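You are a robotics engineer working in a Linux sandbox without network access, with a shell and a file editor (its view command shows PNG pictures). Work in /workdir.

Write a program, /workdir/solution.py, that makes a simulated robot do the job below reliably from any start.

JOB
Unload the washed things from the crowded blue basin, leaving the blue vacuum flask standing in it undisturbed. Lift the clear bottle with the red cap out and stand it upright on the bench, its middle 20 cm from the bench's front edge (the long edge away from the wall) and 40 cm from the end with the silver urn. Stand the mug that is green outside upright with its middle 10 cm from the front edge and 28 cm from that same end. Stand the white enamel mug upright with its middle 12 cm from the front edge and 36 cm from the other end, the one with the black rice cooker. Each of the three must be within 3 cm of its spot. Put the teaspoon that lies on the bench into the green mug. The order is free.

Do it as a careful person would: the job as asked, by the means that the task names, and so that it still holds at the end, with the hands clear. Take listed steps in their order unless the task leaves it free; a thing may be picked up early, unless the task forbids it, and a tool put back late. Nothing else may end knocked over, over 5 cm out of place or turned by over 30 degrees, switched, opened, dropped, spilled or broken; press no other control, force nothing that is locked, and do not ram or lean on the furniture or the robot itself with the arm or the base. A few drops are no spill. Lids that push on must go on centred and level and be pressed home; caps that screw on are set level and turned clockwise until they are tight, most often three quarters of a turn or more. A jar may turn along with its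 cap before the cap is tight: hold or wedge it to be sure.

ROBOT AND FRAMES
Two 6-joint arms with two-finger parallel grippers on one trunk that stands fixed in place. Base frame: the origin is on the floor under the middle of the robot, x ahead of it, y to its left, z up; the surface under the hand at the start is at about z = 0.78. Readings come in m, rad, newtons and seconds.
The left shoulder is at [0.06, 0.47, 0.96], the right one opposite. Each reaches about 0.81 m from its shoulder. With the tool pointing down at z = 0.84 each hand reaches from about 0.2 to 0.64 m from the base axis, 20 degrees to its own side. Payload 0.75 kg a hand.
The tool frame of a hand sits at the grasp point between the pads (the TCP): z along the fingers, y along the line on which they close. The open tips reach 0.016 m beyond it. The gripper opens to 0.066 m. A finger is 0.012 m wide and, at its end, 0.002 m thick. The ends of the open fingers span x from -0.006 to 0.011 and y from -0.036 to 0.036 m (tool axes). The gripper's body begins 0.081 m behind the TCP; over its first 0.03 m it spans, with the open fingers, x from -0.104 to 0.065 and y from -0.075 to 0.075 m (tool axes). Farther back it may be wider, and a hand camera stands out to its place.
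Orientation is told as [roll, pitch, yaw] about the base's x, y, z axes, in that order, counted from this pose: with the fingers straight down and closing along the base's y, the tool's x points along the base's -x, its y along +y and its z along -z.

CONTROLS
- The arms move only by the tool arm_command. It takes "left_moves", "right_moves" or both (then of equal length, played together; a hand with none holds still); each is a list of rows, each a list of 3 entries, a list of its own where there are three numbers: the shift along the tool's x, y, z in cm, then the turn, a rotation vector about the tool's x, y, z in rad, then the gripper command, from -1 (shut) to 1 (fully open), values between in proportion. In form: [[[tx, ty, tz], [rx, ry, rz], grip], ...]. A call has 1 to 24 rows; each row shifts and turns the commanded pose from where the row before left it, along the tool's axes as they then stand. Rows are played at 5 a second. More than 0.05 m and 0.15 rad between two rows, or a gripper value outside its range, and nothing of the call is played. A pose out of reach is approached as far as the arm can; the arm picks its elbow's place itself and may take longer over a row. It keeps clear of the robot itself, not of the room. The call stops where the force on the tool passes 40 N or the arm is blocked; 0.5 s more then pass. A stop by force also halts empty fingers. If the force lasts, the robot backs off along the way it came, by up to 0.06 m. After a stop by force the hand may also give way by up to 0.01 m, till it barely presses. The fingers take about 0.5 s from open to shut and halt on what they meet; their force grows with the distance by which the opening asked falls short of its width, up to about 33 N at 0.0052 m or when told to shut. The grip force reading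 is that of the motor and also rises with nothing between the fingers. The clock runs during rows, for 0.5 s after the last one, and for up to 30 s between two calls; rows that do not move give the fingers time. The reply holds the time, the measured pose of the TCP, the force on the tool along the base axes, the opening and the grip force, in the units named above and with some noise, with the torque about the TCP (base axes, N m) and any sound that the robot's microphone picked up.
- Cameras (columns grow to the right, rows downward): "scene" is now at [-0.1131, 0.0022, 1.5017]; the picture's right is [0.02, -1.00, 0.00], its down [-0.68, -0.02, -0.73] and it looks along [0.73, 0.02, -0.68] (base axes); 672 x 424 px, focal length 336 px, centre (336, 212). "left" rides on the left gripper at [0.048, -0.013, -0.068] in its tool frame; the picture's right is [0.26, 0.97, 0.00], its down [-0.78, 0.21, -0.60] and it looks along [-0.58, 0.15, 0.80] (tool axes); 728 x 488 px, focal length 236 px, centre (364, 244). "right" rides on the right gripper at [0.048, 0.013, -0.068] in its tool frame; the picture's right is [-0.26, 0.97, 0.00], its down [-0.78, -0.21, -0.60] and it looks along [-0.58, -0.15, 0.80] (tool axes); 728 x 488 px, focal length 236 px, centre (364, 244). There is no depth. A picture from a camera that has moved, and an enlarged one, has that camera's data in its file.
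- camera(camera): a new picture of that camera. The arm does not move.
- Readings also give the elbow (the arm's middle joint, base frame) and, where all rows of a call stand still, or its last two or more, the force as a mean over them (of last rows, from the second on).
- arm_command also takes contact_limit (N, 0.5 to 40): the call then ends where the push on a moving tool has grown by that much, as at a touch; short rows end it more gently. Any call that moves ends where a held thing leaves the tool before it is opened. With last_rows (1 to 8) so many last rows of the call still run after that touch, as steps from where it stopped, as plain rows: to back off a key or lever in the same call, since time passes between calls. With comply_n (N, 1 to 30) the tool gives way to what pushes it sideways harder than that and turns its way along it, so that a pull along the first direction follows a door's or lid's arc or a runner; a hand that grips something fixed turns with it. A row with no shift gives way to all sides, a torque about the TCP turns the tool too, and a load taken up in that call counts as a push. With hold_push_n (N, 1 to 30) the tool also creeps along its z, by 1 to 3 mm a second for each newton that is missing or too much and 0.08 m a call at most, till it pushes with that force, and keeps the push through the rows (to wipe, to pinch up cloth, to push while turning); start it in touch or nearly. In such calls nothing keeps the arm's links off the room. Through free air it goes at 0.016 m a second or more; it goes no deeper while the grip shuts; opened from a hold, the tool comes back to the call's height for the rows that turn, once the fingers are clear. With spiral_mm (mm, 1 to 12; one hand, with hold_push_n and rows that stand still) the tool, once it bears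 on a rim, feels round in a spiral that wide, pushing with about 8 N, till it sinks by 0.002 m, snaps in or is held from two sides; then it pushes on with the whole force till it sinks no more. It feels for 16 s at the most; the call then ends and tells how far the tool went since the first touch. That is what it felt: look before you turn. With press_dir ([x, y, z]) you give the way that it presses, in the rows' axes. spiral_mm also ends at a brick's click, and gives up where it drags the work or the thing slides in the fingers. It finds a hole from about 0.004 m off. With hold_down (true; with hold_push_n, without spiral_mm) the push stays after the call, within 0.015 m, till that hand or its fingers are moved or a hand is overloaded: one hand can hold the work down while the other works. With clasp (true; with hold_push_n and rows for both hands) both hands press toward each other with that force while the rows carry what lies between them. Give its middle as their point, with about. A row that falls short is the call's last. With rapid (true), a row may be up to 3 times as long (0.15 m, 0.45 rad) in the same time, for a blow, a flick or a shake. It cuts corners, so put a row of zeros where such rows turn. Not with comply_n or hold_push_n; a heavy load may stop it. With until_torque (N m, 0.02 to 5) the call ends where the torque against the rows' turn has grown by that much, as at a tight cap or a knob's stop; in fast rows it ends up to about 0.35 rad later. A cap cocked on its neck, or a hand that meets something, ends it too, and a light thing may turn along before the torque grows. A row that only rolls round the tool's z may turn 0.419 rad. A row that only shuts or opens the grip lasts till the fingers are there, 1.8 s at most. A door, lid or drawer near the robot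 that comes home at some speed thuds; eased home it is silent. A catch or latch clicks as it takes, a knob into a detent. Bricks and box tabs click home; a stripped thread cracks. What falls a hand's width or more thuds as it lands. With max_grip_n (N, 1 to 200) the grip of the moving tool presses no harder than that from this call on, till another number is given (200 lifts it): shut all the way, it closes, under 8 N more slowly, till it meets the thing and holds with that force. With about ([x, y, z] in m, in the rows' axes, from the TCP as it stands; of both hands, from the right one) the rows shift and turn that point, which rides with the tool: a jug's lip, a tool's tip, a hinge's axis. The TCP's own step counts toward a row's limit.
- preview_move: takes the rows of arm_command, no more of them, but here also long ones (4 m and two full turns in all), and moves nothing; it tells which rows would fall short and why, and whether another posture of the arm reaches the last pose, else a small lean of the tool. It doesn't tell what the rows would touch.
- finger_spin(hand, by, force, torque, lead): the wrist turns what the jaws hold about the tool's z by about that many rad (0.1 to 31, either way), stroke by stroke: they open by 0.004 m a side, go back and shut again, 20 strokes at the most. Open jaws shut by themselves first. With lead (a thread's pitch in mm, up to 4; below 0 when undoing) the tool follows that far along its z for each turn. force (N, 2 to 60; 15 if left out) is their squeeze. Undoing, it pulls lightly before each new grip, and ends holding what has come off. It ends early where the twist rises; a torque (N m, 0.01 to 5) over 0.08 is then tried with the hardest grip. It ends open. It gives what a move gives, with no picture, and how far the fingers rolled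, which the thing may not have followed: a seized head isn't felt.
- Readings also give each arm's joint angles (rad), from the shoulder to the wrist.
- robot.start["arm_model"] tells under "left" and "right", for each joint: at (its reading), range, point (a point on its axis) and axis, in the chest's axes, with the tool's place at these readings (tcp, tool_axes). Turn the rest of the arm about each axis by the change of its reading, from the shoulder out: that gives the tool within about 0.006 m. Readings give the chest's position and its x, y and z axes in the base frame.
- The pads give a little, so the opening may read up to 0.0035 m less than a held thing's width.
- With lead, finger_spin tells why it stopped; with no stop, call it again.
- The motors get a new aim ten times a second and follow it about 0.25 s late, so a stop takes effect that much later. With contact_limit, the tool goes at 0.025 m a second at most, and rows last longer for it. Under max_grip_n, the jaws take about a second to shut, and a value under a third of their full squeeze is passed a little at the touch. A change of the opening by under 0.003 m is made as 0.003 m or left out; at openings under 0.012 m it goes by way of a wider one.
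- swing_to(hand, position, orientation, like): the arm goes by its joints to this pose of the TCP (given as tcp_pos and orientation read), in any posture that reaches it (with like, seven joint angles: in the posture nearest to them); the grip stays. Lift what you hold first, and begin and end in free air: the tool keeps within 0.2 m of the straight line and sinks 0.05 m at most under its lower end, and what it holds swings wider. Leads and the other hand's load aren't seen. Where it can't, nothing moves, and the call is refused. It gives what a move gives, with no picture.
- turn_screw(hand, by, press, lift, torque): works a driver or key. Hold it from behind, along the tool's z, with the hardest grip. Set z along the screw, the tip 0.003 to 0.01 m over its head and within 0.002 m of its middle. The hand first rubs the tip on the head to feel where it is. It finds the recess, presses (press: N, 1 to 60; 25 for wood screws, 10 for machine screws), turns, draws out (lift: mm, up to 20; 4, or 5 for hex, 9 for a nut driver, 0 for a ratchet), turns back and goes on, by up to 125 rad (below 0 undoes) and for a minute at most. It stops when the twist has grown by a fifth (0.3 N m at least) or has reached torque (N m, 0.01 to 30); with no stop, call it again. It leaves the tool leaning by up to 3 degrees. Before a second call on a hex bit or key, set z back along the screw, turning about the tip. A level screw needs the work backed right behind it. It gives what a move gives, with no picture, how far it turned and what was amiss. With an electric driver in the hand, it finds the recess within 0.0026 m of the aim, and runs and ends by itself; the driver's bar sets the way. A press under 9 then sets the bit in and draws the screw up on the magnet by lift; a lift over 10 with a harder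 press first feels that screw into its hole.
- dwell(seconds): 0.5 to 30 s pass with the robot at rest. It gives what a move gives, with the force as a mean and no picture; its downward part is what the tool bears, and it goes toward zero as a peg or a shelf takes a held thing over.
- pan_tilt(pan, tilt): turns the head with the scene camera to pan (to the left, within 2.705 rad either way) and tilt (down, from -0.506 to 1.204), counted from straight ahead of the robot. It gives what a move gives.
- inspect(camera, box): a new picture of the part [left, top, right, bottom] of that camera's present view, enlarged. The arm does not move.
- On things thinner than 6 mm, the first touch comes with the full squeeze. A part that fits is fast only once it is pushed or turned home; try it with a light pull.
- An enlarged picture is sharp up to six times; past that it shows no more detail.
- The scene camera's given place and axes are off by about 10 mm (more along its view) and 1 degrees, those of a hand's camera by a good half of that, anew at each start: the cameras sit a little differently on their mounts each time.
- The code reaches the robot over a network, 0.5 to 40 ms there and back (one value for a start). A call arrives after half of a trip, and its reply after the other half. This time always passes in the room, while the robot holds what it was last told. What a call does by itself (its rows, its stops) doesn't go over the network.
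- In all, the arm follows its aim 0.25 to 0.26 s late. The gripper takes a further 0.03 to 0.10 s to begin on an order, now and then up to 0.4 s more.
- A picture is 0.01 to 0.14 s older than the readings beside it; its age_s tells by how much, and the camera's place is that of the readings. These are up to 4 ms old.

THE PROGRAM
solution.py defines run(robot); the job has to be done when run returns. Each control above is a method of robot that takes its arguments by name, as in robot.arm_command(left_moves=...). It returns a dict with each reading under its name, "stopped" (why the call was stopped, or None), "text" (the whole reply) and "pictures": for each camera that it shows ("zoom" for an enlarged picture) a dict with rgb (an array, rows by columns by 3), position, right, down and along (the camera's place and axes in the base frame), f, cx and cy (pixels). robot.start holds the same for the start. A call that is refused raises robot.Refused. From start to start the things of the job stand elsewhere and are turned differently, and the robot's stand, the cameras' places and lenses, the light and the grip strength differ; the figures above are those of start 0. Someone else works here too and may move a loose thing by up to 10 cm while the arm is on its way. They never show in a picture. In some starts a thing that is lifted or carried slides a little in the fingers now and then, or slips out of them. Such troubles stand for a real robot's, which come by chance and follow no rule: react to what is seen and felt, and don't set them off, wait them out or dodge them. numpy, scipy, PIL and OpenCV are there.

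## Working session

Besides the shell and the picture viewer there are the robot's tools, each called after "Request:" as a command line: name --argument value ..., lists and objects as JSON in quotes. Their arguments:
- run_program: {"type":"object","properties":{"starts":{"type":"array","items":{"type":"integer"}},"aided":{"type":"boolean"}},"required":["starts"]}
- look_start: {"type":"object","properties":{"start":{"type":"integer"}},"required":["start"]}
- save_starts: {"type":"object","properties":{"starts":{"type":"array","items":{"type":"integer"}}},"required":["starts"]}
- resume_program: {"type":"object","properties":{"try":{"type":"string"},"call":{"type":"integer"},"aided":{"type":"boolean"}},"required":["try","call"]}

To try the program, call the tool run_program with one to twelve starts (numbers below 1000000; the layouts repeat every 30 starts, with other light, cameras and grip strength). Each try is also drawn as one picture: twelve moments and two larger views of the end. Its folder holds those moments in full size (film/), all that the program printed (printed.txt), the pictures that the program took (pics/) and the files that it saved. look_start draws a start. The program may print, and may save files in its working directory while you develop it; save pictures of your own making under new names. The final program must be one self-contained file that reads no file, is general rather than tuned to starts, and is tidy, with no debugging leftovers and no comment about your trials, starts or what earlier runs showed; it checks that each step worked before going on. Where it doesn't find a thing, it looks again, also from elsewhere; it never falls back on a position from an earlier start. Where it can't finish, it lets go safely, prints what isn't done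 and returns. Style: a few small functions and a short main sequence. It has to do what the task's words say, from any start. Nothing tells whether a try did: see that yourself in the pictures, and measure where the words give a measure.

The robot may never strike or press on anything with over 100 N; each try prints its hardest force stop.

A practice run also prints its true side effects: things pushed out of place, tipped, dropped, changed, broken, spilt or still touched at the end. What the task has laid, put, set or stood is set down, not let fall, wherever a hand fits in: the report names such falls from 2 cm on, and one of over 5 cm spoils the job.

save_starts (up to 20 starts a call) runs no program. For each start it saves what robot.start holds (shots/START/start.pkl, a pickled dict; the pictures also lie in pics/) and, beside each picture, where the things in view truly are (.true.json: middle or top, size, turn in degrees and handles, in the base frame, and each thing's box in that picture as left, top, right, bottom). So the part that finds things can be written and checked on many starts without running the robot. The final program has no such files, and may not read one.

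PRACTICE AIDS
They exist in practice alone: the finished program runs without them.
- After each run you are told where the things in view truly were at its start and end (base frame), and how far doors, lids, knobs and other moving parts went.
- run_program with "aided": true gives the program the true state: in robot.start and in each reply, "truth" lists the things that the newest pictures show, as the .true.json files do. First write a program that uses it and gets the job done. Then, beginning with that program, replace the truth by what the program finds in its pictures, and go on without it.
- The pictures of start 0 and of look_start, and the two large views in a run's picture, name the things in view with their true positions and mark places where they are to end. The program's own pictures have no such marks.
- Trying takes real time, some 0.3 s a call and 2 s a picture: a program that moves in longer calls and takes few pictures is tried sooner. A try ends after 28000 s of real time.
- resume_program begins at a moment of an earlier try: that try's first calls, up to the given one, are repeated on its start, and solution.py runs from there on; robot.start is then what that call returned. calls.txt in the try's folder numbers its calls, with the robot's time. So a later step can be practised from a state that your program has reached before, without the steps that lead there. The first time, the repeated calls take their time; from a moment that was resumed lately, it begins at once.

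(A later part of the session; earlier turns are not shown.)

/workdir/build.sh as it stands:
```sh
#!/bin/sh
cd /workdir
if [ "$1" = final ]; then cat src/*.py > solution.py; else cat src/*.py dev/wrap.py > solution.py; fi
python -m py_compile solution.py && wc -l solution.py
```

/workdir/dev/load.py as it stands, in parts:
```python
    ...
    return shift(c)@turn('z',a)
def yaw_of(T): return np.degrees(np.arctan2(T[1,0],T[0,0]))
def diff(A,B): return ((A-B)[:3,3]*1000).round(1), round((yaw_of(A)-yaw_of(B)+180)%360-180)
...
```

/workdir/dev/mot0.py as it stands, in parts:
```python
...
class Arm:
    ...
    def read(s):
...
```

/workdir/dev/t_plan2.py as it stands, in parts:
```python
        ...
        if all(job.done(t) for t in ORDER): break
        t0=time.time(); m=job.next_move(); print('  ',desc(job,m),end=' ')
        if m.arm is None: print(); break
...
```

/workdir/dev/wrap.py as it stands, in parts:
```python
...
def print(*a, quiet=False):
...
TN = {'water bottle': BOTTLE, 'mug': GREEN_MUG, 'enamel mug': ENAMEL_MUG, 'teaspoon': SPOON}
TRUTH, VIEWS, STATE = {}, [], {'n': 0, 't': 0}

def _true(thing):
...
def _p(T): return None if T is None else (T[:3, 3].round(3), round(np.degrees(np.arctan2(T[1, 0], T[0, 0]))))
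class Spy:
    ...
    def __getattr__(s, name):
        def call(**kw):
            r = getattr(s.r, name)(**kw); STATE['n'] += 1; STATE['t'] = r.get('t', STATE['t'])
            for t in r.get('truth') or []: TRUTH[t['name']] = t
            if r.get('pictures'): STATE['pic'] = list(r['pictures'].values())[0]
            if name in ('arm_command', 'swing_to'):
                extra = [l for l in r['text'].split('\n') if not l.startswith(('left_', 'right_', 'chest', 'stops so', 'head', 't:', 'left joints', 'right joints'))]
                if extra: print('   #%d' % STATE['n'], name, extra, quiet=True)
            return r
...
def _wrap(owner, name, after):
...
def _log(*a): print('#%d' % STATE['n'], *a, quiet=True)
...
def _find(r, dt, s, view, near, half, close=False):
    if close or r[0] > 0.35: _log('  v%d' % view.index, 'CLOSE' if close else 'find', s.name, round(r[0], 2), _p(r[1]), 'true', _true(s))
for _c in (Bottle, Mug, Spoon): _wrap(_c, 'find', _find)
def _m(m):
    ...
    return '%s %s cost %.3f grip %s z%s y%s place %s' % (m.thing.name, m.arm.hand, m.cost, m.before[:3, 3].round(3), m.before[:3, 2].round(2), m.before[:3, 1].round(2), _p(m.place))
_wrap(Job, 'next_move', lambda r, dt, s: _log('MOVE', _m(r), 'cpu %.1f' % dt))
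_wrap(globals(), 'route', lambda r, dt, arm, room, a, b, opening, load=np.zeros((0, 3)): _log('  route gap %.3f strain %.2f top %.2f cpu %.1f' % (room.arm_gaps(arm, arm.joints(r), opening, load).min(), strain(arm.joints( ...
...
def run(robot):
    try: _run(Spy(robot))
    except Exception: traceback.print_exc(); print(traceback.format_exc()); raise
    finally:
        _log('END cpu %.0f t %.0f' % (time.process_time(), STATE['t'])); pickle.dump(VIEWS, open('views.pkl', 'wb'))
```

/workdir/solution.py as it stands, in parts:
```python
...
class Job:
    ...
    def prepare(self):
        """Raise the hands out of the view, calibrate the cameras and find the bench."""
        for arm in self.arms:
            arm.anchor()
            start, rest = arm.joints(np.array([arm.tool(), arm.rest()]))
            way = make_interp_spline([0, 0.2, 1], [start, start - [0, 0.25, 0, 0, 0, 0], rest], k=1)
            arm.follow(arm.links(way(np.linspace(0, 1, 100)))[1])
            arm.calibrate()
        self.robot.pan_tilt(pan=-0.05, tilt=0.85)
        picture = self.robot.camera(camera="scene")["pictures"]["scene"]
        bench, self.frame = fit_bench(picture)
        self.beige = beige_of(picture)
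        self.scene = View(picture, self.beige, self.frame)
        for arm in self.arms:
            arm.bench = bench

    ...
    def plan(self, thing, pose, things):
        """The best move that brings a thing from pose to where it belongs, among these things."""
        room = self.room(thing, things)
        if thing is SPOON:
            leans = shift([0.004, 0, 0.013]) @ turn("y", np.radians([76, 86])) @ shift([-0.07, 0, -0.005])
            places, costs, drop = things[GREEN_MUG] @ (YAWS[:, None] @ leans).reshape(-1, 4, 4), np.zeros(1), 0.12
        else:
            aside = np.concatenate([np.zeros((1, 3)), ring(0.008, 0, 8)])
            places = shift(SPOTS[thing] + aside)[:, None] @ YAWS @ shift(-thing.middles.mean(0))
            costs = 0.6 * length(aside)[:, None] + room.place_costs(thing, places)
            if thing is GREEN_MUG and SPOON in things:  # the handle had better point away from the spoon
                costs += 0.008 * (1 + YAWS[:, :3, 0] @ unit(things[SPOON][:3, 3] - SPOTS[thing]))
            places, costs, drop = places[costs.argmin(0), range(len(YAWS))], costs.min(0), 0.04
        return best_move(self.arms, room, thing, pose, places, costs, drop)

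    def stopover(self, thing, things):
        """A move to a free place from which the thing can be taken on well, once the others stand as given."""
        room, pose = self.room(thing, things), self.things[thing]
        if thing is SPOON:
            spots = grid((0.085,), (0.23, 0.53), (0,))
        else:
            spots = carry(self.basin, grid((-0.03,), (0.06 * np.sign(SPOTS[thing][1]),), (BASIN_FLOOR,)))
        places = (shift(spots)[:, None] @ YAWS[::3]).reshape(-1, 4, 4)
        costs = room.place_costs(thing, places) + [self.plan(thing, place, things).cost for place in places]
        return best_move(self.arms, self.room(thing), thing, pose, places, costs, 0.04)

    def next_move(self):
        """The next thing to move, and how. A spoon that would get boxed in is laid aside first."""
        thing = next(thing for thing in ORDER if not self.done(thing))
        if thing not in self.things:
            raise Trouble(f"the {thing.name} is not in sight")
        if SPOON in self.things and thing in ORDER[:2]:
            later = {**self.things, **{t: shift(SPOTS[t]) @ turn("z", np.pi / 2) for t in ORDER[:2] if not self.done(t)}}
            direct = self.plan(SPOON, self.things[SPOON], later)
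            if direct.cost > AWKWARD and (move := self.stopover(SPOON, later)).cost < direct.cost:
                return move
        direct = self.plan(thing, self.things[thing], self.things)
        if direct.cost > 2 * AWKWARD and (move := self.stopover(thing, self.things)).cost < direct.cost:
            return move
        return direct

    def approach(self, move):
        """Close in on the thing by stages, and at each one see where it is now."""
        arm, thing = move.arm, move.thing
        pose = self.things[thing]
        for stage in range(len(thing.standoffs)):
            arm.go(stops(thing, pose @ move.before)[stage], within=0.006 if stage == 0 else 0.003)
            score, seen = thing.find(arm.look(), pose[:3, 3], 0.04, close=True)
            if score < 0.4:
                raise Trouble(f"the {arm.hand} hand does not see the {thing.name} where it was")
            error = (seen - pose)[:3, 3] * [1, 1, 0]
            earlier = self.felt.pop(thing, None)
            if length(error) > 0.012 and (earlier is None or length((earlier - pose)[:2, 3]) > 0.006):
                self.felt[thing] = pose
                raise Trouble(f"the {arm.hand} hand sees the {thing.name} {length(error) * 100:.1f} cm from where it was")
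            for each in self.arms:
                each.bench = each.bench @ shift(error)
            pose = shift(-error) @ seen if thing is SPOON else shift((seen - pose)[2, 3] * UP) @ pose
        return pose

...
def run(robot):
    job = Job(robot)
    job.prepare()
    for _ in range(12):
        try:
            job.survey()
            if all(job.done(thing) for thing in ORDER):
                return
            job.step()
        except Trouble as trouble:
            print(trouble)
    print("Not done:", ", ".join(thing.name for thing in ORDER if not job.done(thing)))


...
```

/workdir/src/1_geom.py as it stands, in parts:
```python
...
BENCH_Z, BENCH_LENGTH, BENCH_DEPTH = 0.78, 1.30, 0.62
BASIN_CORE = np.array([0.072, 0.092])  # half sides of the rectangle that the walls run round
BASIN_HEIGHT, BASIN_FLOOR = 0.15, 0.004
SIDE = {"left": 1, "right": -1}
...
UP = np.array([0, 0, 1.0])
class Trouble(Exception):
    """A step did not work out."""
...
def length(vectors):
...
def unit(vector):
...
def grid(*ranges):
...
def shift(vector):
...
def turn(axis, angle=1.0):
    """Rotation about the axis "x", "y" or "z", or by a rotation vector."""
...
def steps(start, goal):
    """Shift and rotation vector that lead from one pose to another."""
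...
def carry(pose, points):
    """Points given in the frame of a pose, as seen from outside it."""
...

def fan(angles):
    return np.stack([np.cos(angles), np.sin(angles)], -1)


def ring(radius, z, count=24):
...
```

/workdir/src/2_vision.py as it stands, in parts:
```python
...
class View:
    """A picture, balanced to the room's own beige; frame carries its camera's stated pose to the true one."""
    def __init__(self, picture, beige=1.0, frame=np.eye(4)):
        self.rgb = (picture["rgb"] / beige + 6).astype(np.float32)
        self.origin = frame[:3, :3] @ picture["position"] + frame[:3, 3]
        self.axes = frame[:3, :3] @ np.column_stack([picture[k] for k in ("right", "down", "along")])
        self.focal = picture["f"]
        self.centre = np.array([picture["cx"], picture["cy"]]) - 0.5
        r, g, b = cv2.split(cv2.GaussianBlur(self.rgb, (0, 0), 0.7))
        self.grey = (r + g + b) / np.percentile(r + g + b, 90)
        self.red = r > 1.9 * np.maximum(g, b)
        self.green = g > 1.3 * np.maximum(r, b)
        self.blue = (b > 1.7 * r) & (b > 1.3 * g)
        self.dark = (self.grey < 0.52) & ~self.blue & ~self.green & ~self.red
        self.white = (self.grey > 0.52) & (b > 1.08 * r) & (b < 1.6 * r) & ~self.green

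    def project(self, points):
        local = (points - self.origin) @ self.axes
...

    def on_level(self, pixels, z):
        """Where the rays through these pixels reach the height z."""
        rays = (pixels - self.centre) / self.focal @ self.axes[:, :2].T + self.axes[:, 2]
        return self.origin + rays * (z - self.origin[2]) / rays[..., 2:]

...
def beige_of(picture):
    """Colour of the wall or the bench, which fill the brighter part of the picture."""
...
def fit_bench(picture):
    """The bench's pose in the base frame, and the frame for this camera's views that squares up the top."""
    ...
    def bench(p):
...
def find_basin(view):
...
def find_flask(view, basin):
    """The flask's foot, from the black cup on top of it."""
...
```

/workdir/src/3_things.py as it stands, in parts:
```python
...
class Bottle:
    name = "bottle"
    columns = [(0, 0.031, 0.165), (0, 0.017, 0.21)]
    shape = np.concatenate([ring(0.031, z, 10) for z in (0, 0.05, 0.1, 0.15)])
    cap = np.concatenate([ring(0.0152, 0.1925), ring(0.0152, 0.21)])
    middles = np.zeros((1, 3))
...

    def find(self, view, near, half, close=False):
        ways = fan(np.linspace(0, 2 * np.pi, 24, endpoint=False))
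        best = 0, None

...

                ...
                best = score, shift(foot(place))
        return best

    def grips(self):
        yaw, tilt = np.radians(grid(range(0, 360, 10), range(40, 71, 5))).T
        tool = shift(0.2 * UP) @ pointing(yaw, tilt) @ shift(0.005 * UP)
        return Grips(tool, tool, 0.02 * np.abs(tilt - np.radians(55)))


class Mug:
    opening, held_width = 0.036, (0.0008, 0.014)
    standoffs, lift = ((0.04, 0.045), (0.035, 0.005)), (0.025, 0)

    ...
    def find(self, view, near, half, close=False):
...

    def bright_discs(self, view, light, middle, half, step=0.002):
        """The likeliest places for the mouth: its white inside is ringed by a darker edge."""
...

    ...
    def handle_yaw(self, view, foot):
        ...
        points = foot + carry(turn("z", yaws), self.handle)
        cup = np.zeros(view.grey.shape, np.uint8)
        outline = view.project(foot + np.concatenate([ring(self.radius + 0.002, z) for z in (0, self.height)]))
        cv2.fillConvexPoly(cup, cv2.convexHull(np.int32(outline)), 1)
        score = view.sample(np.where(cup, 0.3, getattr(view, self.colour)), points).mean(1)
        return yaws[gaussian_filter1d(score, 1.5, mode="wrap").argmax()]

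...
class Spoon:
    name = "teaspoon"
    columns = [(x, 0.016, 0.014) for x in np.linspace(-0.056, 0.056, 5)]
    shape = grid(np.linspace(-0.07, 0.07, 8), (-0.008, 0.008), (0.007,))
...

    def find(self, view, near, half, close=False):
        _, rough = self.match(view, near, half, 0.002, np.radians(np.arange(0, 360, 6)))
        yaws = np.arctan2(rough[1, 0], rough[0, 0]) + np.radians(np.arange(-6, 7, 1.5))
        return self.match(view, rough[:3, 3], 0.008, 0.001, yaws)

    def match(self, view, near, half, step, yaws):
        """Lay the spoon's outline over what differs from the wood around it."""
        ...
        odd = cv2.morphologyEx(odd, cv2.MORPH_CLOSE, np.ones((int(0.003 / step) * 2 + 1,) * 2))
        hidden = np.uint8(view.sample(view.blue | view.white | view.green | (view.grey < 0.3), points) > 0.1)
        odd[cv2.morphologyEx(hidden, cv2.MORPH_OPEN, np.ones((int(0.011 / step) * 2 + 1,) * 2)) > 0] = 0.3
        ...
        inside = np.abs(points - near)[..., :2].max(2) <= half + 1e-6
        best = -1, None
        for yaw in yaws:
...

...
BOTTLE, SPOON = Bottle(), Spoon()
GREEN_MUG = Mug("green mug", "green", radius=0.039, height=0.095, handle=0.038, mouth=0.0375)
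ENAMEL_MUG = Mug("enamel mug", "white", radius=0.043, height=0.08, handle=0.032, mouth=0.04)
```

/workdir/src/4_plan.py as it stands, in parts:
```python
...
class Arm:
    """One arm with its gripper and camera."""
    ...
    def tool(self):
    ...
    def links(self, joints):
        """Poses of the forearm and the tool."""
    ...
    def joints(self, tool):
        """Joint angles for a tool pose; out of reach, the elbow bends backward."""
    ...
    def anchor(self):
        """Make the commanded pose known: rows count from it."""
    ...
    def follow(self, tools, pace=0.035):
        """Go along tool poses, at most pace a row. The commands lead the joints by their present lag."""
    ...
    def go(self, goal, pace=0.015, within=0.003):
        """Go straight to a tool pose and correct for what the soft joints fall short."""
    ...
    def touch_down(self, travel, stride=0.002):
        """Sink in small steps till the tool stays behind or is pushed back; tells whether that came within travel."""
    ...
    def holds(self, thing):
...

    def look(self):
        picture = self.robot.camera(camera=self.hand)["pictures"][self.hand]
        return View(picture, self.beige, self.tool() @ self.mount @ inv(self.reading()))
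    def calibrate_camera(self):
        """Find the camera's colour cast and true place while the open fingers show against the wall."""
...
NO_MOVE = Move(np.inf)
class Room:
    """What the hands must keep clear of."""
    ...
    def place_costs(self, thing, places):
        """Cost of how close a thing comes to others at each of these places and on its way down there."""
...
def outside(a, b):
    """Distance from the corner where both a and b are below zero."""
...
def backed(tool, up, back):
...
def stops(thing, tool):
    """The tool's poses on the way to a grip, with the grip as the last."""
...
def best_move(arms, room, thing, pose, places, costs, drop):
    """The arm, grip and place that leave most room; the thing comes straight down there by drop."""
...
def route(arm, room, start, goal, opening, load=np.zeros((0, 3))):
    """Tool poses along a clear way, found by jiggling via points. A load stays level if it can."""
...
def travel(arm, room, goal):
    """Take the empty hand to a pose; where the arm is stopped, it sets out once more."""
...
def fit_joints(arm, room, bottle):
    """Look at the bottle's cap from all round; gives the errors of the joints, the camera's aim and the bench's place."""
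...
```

View /tmp/m.png

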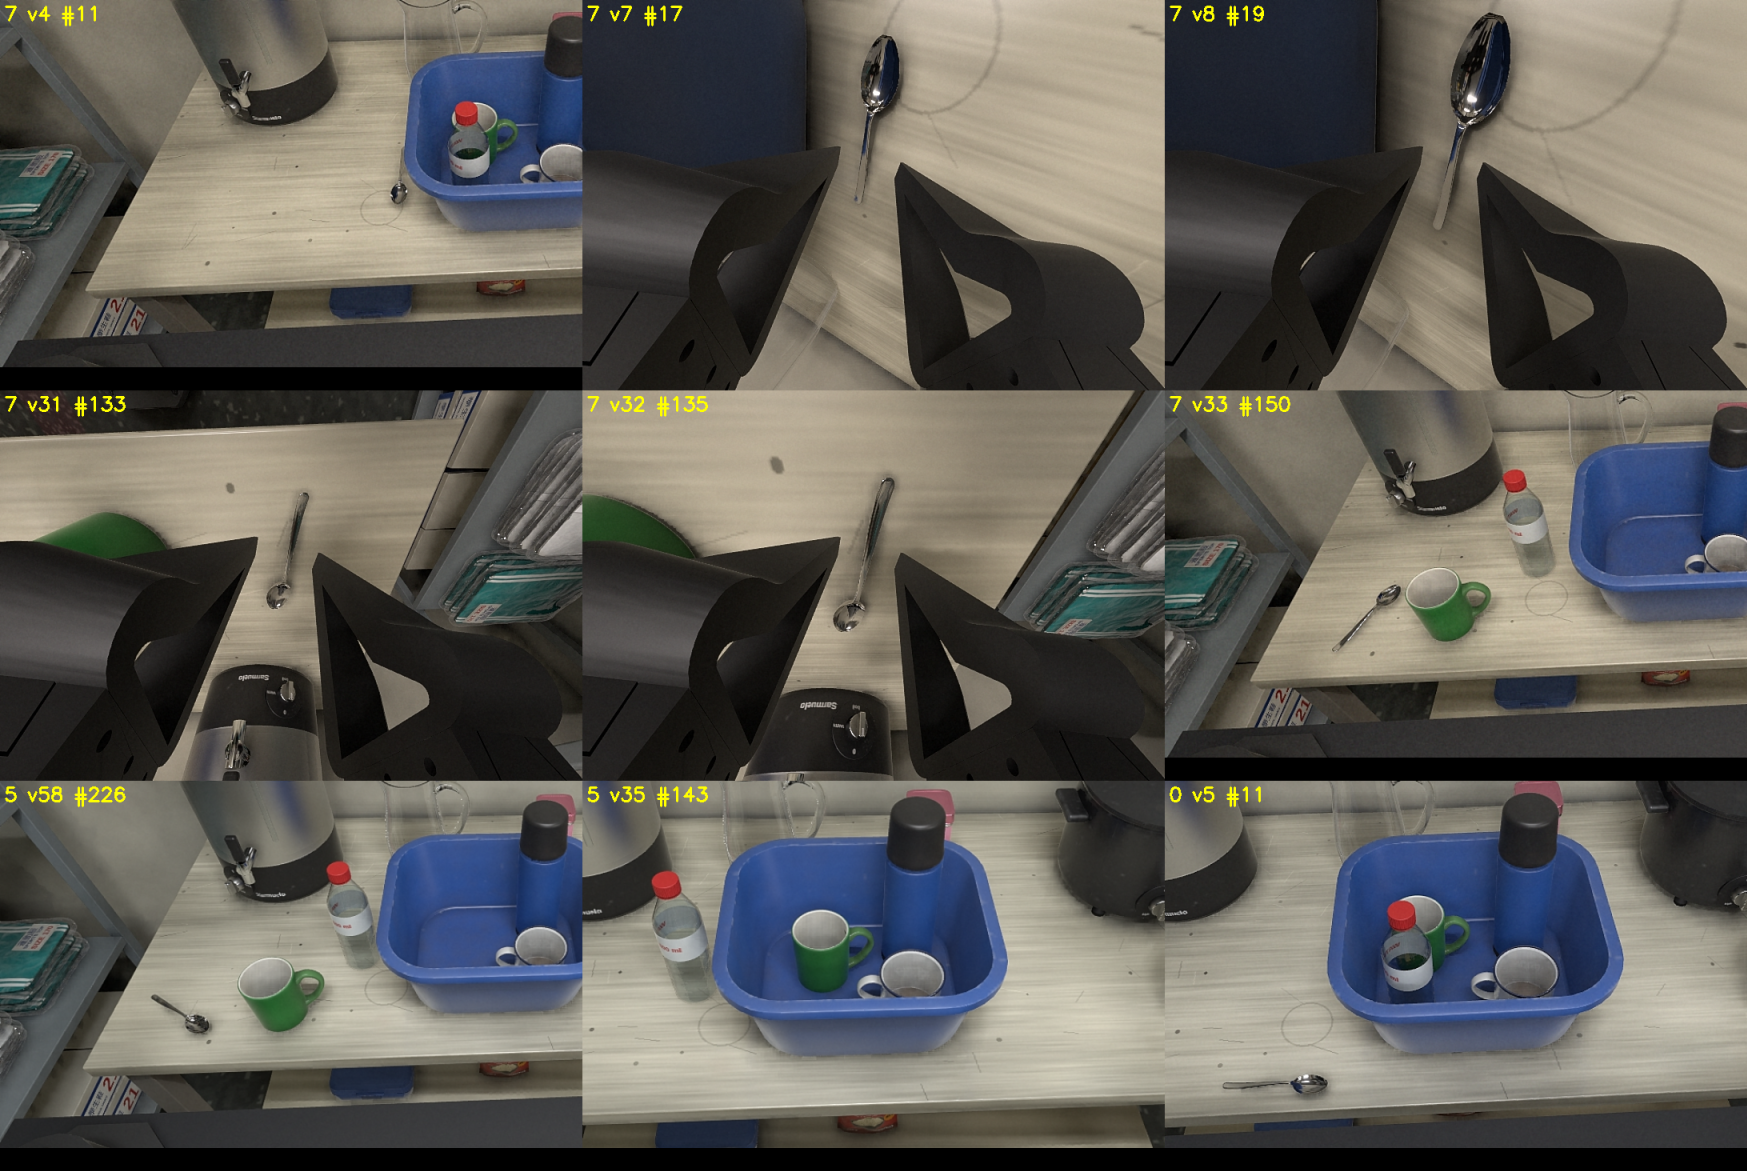

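```bash
cd /workdir && cat > src/6_main.py <<'EOF'
# ---------------------------------------------------------------- the job

SPOTS = {BOTTLE: np.array([0.20, BENCH_LENGTH / 2 - 0.40, 0]),
         GREEN_MUG: np.array([0.10, BENCH_LENGTH / 2 - 0.28, 0]),
         ENAMEL_MUG: np.array([0.12, 0.36 - BENCH_LENGTH / 2, 0])}
ORDER = BOTTLE, GREEN_MUG, ENAMEL_MUG, SPOON
NEAR_ENOUGH = 0.024  # the 3 cm that are allowed, less what the camera may be off by
AWKWARD = 0.045  # a move that costs more is worth a stopover
AREAS = (np.array([0.17, 0.36, 0]), 0.25), (np.array([0.18, 0, 0]), 0.19), (np.array([0.17, -0.3, 0]), 0.19)
YAWS = turn("z", np.radians(np.arange(0, 360, 15)))
ONTO_BENCH, INTO_MUG = 0.04, 0.12  # how far a thing comes straight down at its place


class Job:
    def __init__(self, robot):
        self.robot, self.arms = robot, [Arm(robot, hand) for hand in SIDE]
        self.things, self.failures, self.spoon_in_mug = {}, Counter(), False

    def prepare(self):
        """Raise the hands out of the view, calibrate the cameras and find the bench."""
        for arm in self.arms:
            arm.anchor()
            start, rest = arm.joints(np.array([arm.tool(), arm.rest()]))
            way = make_interp_spline([0, 0.2, 1], [start, start - [0, 0.25, 0, 0, 0, 0], rest], k=1)
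            arm.follow(arm.links(way(np.linspace(0, 1, 100)))[1])
            arm.calibrate_camera()
        self.robot.pan_tilt(pan=-0.05, tilt=0.85)
        picture = self.robot.camera(camera="scene")["pictures"]["scene"]
        bench, self.frame = fit_bench(picture)
        self.beige = beige_of(picture)
        self.scene = View(picture, self.beige, self.frame)
        for arm in self.arms:
            arm.bench = bench

    def calibrate(self, arm):
        """Tie an arm's readings to the scene camera by the bottle, which both see."""
        bottle = self.pose(BOTTLE)[:3, 3]
        try:
            offsets, aim, place = fit_joints(arm, self.room(), bottle)
        finally:
            self.survey()
        if length(self.pose(BOTTLE)[:3, 3] - bottle) > 0.002:
            raise Trouble("the bottle has moved")
        arm.offsets, arm.mount, arm.bench = offsets, aim @ arm.mount, arm.bench @ place

    def zoom(self, middle, half):
        corners = self.scene.project(middle + np.concatenate([ring(half + 0.05, 0), ring(half * 0.6, 0.28)]))
        box = np.clip([corners.min(0), corners.max(0)], 0, self.scene.grey.shape[::-1])
        picture = self.robot.inspect(camera="scene", box=np.int32(box).ravel().tolist())["pictures"]["zoom"]
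        return View(picture, self.beige, self.frame)

    def survey(self):
        """Take the hands out of the view and find everything anew."""
        for arm in self.arms:
            if length(steps(arm.tool(), arm.rest())[:3]) > 0.06:
                travel(arm, self.room(), arm.rest())
        views = [self.zoom(*area) for area in AREAS]
        self.basin = find_basin(views[1])
        self.flask = find_flask(views[1], self.basin)
        self.things = {}
        for thing in ORDER:
            self.spot(thing, views, AREAS)
        self.spoon_in_mug = self.spoon_in_mug and SPOON not in self.things

    def spot(self, thing, views, areas):
        """Note where the best of these views shows a thing."""
        finds = [thing.find(view, *area) + (view,) for view, area in zip(views, areas)]
        score, pose, view = max(finds, key=lambda find: find[0])
        if score < thing.least_score:
            return
        if outside(*np.abs(inv(self.basin) @ pose)[:2, 3] - BASIN_CORE) < 0.046:
            sight = view.origin - pose[:3, 3] - thing.height * UP
            pose = shift(sight * BASIN_FLOOR / sight[2]) @ pose
        self.things[thing] = pose
        for view in views:
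            view.taken |= view.silhouette(carry(pose, thing.shape))

    def pose(self, thing):
        if thing not in self.things:
            raise Trouble(f"the {thing.name} is not in sight")
        return self.things[thing]

    def room(self, without=None, things=None):
        return Room(self.basin, self.flask, {t: pose for t, pose in (things or self.things).items() if t is not without})

    def done(self, thing):
        if thing is SPOON:
            return self.spoon_in_mug
        return thing in self.things and length(carry(self.things[thing], thing.middles) - SPOTS[thing]).max() < NEAR_ENOUGH

    def plan(self, thing, pose, things):
        """The best move that brings a thing from pose to where it belongs, among these things."""
        room = self.room(thing, things)
        if thing is SPOON:
            leans = shift([0.004, 0, 0.013]) @ turn("y", np.radians([76, 86])) @ shift([-0.07, 0, -0.005])
            places, costs, drop = things[GREEN_MUG] @ (YAWS[:, None] @ leans).reshape(-1, 4, 4), np.zeros(1), INTO_MUG
        else:
            aside = np.concatenate([np.zeros((1, 3)), ring(0.007, 0, 8)])
            places = shift(SPOTS[thing] + aside)[:, None] @ YAWS @ shift(-thing.middles.mean(0))
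            costs = 0.8 * length(aside)[:, None] + room.place_costs(thing, places)
            if thing is GREEN_MUG and SPOON in things:  # the handle had better point away from the spoon
                costs += 0.008 * (1 + YAWS[:, :3, 0] @ unit(things[SPOON][:3, 3] - SPOTS[thing]))
            places, costs, drop = places[costs.argmin(0), range(len(YAWS))], costs.min(0), ONTO_BENCH
        return best_move(self.arms, room, thing, pose, places, costs, drop)

    def stopover(self, thing, things):
        """A move to a free place from which the thing can be taken on well, once the others stand as given."""
        room, pose = self.room(thing, things), self.things[thing]
        if thing is SPOON:
            spots = grid((0.085,), (0.23, 0.53), (0,))
        else:
            spots = carry(self.basin, grid((-0.03,), (0.06 * np.sign(SPOTS[thing][1]),), (BASIN_FLOOR,)))
        places = (shift(spots)[:, None] @ YAWS[::3]).reshape(-1, 4, 4)
        costs = room.place_costs(thing, places) + [self.plan(thing, place, things).cost for place in places]
        return best_move(self.arms, self.room(thing), thing, pose, places, costs, ONTO_BENCH)

    def next_move(self, thing):
        """The next move toward bringing a thing to its place. A spoon that would get boxed in is laid aside first."""
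        if SPOON in self.things and thing in ORDER[:2] and self.failures[SPOON] < 3:
            later = {**self.things, **{t: shift(SPOTS[t]) @ turn("z", np.pi / 2) for t in ORDER[:2] if not self.done(t)}}
            direct = self.plan(SPOON, self.things[SPOON], later)
            if direct.cost > AWKWARD and (move := self.stopover(SPOON, later)).cost < direct.cost:
                return move
        direct = self.plan(thing, self.pose(thing), self.things)
        if direct.cost > 2 * AWKWARD and (move := self.stopover(thing, self.things)).cost < direct.cost:
            return move
        if direct is NO_MOVE:
            raise Trouble(f"no hand can take the {thing.name}")
        return direct

    def approach(self, move):
        """Close in on the thing by stages, and at each one see where it is now; gives the tool's pose for the grip."""
        arm, thing = move.arm, move.thing
        pose = self.things[thing]
        for stage in range(len(thing.standoffs)):
            arm.go(stops(thing, pose @ move.before)[stage], within=0.006 if stage == 0 else 0.003)
            score, pose = thing.track(arm.look(), pose)
            if score < 0.4 or length((pose - self.things[thing])[:2, 3]) > 0.01 + 0.004 * self.failures[thing]:
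                raise Trouble(f"the {arm.hand} hand does not see the {thing.name} where it was")
        return pose @ move.before

    def pick_up(self, move):
        arm, thing = move.arm, move.thing
        grip = self.approach(move)
        if thing is SPOON:
            arm.go(backed(grip, 0.008, 0))
            arm.touch_down(0.035)
            arm.go(backed(arm.tool(), 0.002, 0), within=0.001)
        else:
            arm.go(grip)
        arm.grip(0)
        arm.check_hold(thing)
        arm.go(backed(arm.tool(), *thing.lift), within=0.006)

    def put_down(self, move):
        arm, thing, put = move.arm, move.thing, move.place @ move.after
        above, load = backed(put, move.drop, 0), carry(inv(move.after), thing.shape)
        arm.follow(route(arm, self.room(thing), arm.tool(), above, thing.held_width[1], load), pace=0.025)
        arm.go(above, within=0.005)
        arm.check_hold(thing)
        if move.drop == INTO_MUG:
            self.zoom(self.things[GREEN_MUG][:3, 3], 0.1)
            arm.go(put)
        else:
            arm.go(backed(put, 0.012, 0))
            arm.touch_down(0.045)
        self.things[thing] = move.place
        self.spoon_in_mug = self.spoon_in_mug or move.drop == INTO_MUG

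    def carry_out(self, move):
        """Make a move. What can't be brought to its place goes back to where it stood."""
        arm, thing = move.arm, move.thing
        home = move._replace(place=self.things[thing], drop=ONTO_BENCH)
        arm.grip(thing.opening)
        travel(arm, self.room(), stops(thing, home.place @ move.before)[0])
        attempt(self.pick_up, move)
        arrived = any(arm.holds(thing) and attempt(self.put_down, move) for _ in range(3))
        if not arrived:
            any(arm.holds(thing) and attempt(self.put_down, home) for _ in range(3))
        arm.grip(thing.opening)
        for stop in stops(thing, arm.tool())[1::-1]:
            arm.go(stop, within=0.012)
        return arrived

    def left_to_do(self):
        return [thing for thing in ORDER if not self.done(thing)]

    def step(self):
        """Work on the first thing that is left; one that keeps failing lets the others go first."""
        things = [thing for thing in self.left_to_do() if thing is not SPOON or self.done(GREEN_MUG)]
        thing, arrived = min(things, key=lambda thing: self.failures[thing] // 3), False
        try:
            move = self.next_move(thing)
            thing = move.thing
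            arrived = self.carry_out(move)
        finally:
            self.failures[thing] += not arrived


def attempt(action, *arguments, times=1):
    """Tells whether an action went through, at one of so many tries."""
    for _ in range(times):
        try:
            action(*arguments)
            return True
        except Trouble as trouble:
            print(trouble)
    return False


def run(robot):
    job = Job(robot)
    if attempt(job.prepare, times=3) and attempt(job.survey, times=3):
        for arm in job.arms:
            attempt(job.calibrate, arm, times=3)
        for _ in range(20):
            attempt(job.step)
            if attempt(job.survey, times=2) and not job.left_to_do():
                return
    print("Not done:", ", ".join(thing.name for thing in job.left_to_do()))
EOF
python - <<'EOF'
p='/workdir/src/4_plan.py'; s=open(p).read()
s=s.replace('''    def look(self):''','''    def check_hold(self, thing):
        if not self.holds(thing):
            raise Trouble(f"the {self.hand} hand does not hold the {thing.name}")

    def look(self):''')
open(p,'w').write(s)
p='/workdir/src/2_vision.py'; s=open(p).read()
s=s.replace('''& ~self.green

    def project''','''& ~self.green
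        self.taken = np.zeros_like(self.red)  # by things that have been found

    def project''')
s=s.replace('''    def on_level(self''','''    def silhouette(self, points):
        hull = cv2.convexHull(np.int32(self.project(points).round()))
        return cv2.fillConvexPoly(np.zeros(self.grey.shape, np.uint8), hull, 1) > 0

    def on_level(self''')
open(p,'w').write(s)
p='/workdir/src/3_things.py'; s=open(p).read()
s=s.replace('''        cup = np.zeros(view.grey.shape, np.uint8)
        outline = view.project(foot + np.concatenate([ring(self.radius + 0.002, z) for z in (0, self.height)]))
        cv2.fillConvexPoly(cup, cv2.convexHull(np.int32(outline)), 1)
''','''        cup = view.silhouette(foot + np.concatenate([ring(self.radius + 0.002, z) for z in (0, self.height)]))
''')
s=s.replace('''    name = "bottle"
''','''    name, height, least_score = "bottle", 0.21, 0.5
''')
s=s.replace('''    name = "teaspoon"
''','''    name, height, least_score = "teaspoon", 0.014, 0.6
''')
s=s.replace('''class Mug:
''','''class Mug:
    least_score = 0.4
''')
s=s.replace('''        return best

    def grips(self):
        yaw, tilt''','''        return best

    def track(self, view, pose):
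        return self.find(view, pose[:3, 3], 0.04, close=True)

    def grips(self):
        yaw, tilt''')
s=s.replace('''    def bright_discs(''','''    def track(self, view, pose):
        score, seen = self.find(view, pose[:3, 3], 0.04, close=True)
        return score, shift((seen - pose)[:3, 3]) @ pose

    def bright_discs(''')
s=s.replace("best = 0, None","best = 0, shift(near)").replace("best = -1, None","best = -1, shift(near)")
s=s.replace('''        yaws = np.arctan2(rough[1, 0], rough[0, 0]) + np.radians(np.arange(-6, 7, 1.5))
        return self.match(view, rough[:3, 3], 0.008, 0.001, yaws)
''','''        return self.match(view, rough[:3, 3], 0.008, 0.001, yaw_of(rough) + np.radians(np.arange(-6, 7, 1.5)))

    def track(self, view, pose):
        """A slanting view tells little of the place along the handle, so small shifts that way are left out."""
        score, seen = self.match(view, pose[:3, 3], 0.025, 0.001, yaw_of(pose) + np.radians(np.arange(-12, 13, 1.5)))
        return score, seen @ shift([np.clip((inv(seen) @ pose)[0, 3], -0.012, 0.012), 0, 0])
''').replace('''    def find(self, view, near, half, close=False):
        _, rough''','''    def find(self, view, near, half):
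        _, rough''')
s=s.replace("view.blue | view.white | view.green | (view.grey < 0.3)","view.taken | view.blue | view.white | view.green | (view.grey < 0.3)")
open(p,'w').write(s)
p='/workdir/src/1_geom.py'; s=open(p).read()
s=s.replace('''def fan(''','''def yaw_of(pose):
    return np.arctan2(pose[1, 0], pose[0, 0])


def fan(''')
open(p,'w').write(s)
p='/workdir/dev/load.py'; s=open(p).read()
s=s.replace("def yaw_of(T)","def yawd(T)").replace("yaw_of(","yawd(")
open(p,'w').write(s)
p='/workdir/dev/t_plan2.py'; s=open(p).read()
s=s.replace("yaw_of(","yawd(").replace("t0=time.time(); m=job.next_move(); print","try: m=job.next_move(job.left_to_do()[0])\n        except Trouble as e: print(e); break\n        print")
open(p,'w').write(s)
p='/workdir/dev/wrap.py'; s=open(p).read()
s=s.replace("lambda r, dt, s: _log('MOVE'","lambda r, dt, s, t: _log('MOVE'")
s=s.replace('''    if close or r[0] > 0.35: _log('  v%d' % view.index, 'CLOSE' if close else 'find', s.name, round(r[0], 2), _p(r[1]), 'true', _true(s))
for _c in (Bottle, Mug, Spoon): _wrap(_c, 'find', _find)''','''    FINDS.append(('close' if close else 'find', view.index, s.name, near, half))
    if not close and r[0] > 0.35: _log('  v%d' % view.index, 'find', s.name, round(r[0], 2), _p(r[1]), 'true', _true(s))
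def _track(r, dt, s, view, pose):
    FINDS.append(('track', view.index, s.name, pose, None))
    _log('  v%d' % view.index, 'CLOSE', s.name, round(r[0], 2), _p(r[1]), 'true', _true(s))
for _c in (Bottle, Mug, Spoon): _wrap(_c, 'find', _find); _wrap(_c, 'track', _track)
_wrap(globals(), 'least_squares', lambda r, dt, *a, **k: len(r.x) == 12 and _log('CAL n', (len(r.fun) - 12) // 3, 'res %.2f max %.1f' % (np.abs(r.fun).mean(), np.abs(r.fun).max()), np.degrees(r.x[:9]).round(1), r.x[9:]))''')
s=s.replace("TRUTH, VIEWS, STATE = {}, [],","FINDS = []\nTRUTH, VIEWS, STATE = {}, [],")
s=s.replace("pickle.dump(VIEWS, open('views.pkl', 'wb'))","pickle.dump(VIEWS, open('views.pkl', 'wb')); pickle.dump(FINDS, open('finds.pkl', 'wb'))")
s=s.replace("name, extra, quiet=True)","name, extra, r['left_joint angles'], r['right_joint angles'], quiet=True)")
open(p,'w').write(s)
EOF
cd dev; (python t_plan2.py r 2 3 8 9 10 > /tmp/a.txt & python t_plan2.py r 15 16 17 23 27 > /tmp/b.txt; wait); cat /tmp/a.txt /tmp/b.txt; df -h /workdir | tail -1; du -sh ../runs/009_start5
```

```text
layout 2 [ 0.325 -0.1  ] (array([0.058, 0.24 ]), 180)
   tea l sc 50 e21/21 x  8 t16 l-14 c1 [0.08 0.53] -135 |49 2.0 0.49 |23 0.9 0.08 
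   bot l sc  6 e43/50 x -1 t55 l  0 c1 [0.2  0.25]    0 |48 3.6 0.49 |27 1.9 0.42 
   gre l sc 30 e20/66 x 18 t33 l 14 c1 [0.1  0.38]  -75 |47 2.3 0.49 |20 2.6 0.33 
   ena r sc 25 e15/37 x 28 t18 l  0 c0 [ 0.11 -0.29]    0 |24 2.6 0.49 |15 2.3 0.32 
   tea l sc 24 e25/22 x-47 t 7 l  0 c0 [0.11 0.39] -135 |27 1.9 0.49 |31 2.3 0.26 
layout 3 [ 0.325 -0.05 ] (array([0.063, 0.185]), -167)
   bot l sc  3 e43/65 x -1 t55 l  0 c1 [0.2  0.25]   15 |47 3.5 0.49 |27 2.0 0.41 
   gre l sc 45 e20/61 x 22 t38 l 14 c1 [0.09 0.37]  -15 |40 2.4 0.49 |18 3.0 0.33 
   ena r sc 36 e16/23 x 35 t 9 l  7 c1 [ 0.11 -0.29]  -15 |25 3.5 0.49 |18 2.5 0.29 
   tea l sc 54 e19/12 x-41 t22 l 21 c0 [0.09 0.38]  -90 |37 2.2 0.49 |24 2.9 0.26 
layout 8 [ 0.325 -0.05 ] (array([0.029, 0.337]), -99)
   tea l sc 39 e26/26 x-12 t 0 l  0 c1 [0.08 0.53]    0 |64 1.4 0.49 |45 1.4 0.07 
   bot l sc 23 e43/41 x -1 t55 l  0 c1 [0.2  0.26]    0 |48 3.4 0.49 |19 1.9 0.41 
   gre l sc 17 e28/75 x 23 t25 l  7 c1 [0.1  0.38]  -75 |53 2.2 0.49 |21 2.3 0.33 
   ena r sc 34 e12/33 x 33 t 6 l  0 c0 [ 0.12 -0.3 ]   60 |41 3.1 0.49 |22 2.0 0.31 
   tea l sc 22 e23/21 x-42 t 7 l  0 c1 [0.1  0.36]   90 |76 1.2 0.49 |38 2.0 0.25 
layout 9 [0.325 0.   ] (array([0.085, 0.262]), -180)
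   tea l sc 48 e21/25 x-12 t35 l -0 c1 [0.08 0.53] -135 |40 3.2 0.49 |22 0.9 0.06 
   bot l sc 17 e43/40 x -1 t55 l  0 c1 [0.2  0.26]   30 |47 3.7 0.49 |25 1.5 0.42 
   gre l sc 15 e24/70 x 19 t18 l  0 c1 [0.1  0.38]  -75 |46 2.1 0.50 |24 2.4 0.33 
   ena r sc 45 e 7/64 x-23 t18 l-14 c1 [ 0.11 -0.29]  -15 |20 2.6 0.49 |10 2.9 0.33 
   tea l sc 25 e26/21 x-42 t 7 l  0 c1 [0.11 0.39] -120 |54 2.4 0.49 |38 2.5 0.26 
layout 10 [0.325 0.   ] (array([0.093, 0.177]), -177)
   tea l sc 58 e16/23 x 13 t36 l -7 c1 [0.08 0.53]  -45 |39 3.4 0.49 |14 1.8 0.08 
   bot l sc  3 e43/64 x -1 t55 l  0 c1 [0.2  0.25]   15 |48 3.5 0.49 |27 1.8 0.41 
   gre l sc 20 e25/75 x 18 t25 l  7 c1 [0.1  0.38]  -60 |60 2.2 0.49 |22 2.5 0.32 
   ena r sc 40 e16/16 x 33 t 0 l  0 c1 [ 0.11 -0.29]  -15 |30 3.4 0.49 |22 2.8 0.30 
   tea l sc 22 e25/22 x-47 t 7 l  0 c0 [0.1  0.39] -120 |27 2.8 0.49 |31 2.2 0.26 
layout 15 [ 0.275 -0.1  ] (array([0.071, 0.216]), -21)
   bot l sc  4 e43/56 x -1 t55 l  0 c1 [0.2  0.25]   30 |46 3.7 0.49 |27 1.9 0.41 
   gre l sc 53 e16/57 x 25 t44 l 14 c1 [0.09 0.37]  -15 |37 2.7 0.49 |16 3.0 0.30 
   ena r sc 34 e18/31 x 36 t18 l 14 c1 [ 0.11 -0.29]  -15 |27 3.2 0.49 |16 2.4 0.29 
   tea l sc 20 e25/22 x-47 t 7 l  0 c0 [0.08 0.36]   60 |49 2.5 0.49 |37 2.0 0.26 
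layout 16 [ 0.325 -0.1  ] (array([0.024, 0.311]), -87)
   tea l sc 42 e21/26 x  8 t 0 l  0 c0 [0.08 0.53]  -45 |49 3.5 0.49 |40 0.7 0.07 
   bot l sc 15 e43/41 x -1 t55 l  0 c1 [0.2  0.25]    0 |48 3.5 0.49 |21 1.9 0.42 
   gre l sc 33 e24/57 x 26 t38 l 14 c1 [0.1  0.38]  -60 |49 2.5 0.49 |16 2.8 0.32 
   ena r sc 27 e13/39 x 27 t14 l -7 c0 [ 0.11 -0.29]   15 |23 2.5 0.49 |15 2.2 0.31 
   tea l sc 21 e25/22 x-47 t 7 l  0 c0 [0.11 0.39] -135 |27 3.3 0.49 |31 2.3 0.27 
layout 17 [0.325 0.   ] (array([0.056, 0.242]), -43)
   bot l sc  3 e43/57 x -1 t55 l  0 c1 [0.2  0.25]   15 |48 3.5 0.49 |27 1.8 0.41 
   gre l sc 27 e28/50 x 23 t25 l  7 c1 [0.09 0.37]  -15 |53 2.2 0.49 |21 2.8 0.35 
   ena r sc 41 e 8/40 x-29 t 7 l -7 c1 [ 0.12 -0.3 ]   60 |17 3.5 0.49 |19 2.3 0.30 
   tea l sc 39 e13/17 x-41 t 7 l  7 c1 [0.1  0.39] -105 |50 1.7 0.49 |24 1.9 0.25 
layout 23 [0.325 0.   ] (array([0.087, 0.246]), 172)
   tea l sc 41 e26/26 x  8 t 7 l -0 c1 [0.08 0.53] -135 |49 1.9 0.49 |29 0.9 0.08 
   bot l sc  3 e43/58 x -1 t55 l  0 c1 [0.2  0.25]   15 |48 3.4 0.49 |27 1.8 0.41 
   gre l sc 18 e28/75 x 23 t25 l  7 c1 [0.1  0.38]  -75 |53 2.3 0.49 |21 2.7 0.33 
   ena r sc 42 e 8/39 x-29 t 7 l -7 c1 [ 0.12 -0.3 ]   60 |17 3.4 0.49 |19 2.3 0.30 
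   tea l sc 25 e26/21 x-42 t 7 l  0 c1 [0.1 0.4] -105 |54 2.4 0.49 |38 2.5 0.26 
layout 27 [ 0.325 -0.05 ] (array([0.065, 0.239]), 43)
   bot l sc  4 e43/55 x -1 t55 l  0 c1 [0.2  0.25]   30 |48 3.5 0.49 |27 1.7 0.41 
   gre l sc 46 e20/61 x 22 t38 l 14 c1 [0.09 0.37]  -15 |40 2.4 0.49 |18 3.0 0.32 
   ena r sc 35 e16/23 x 35 t 9 l  7 c1 [ 0.11 -0.29]  -15 |25 3.4 0.49 |18 2.6 0.30 
   tea l sc 30 e21/18 x-46 t 7 l  7 c0 [0.08 0.36]   60 |55 1.8 0.49 |28 2.1 0.27 
/dev/vda        252G  2.2G   79G   3% /
52M	../runs/009_start5
```

```bash
cd /workdir && ./build.sh
```

```text
1057 solution.py
```

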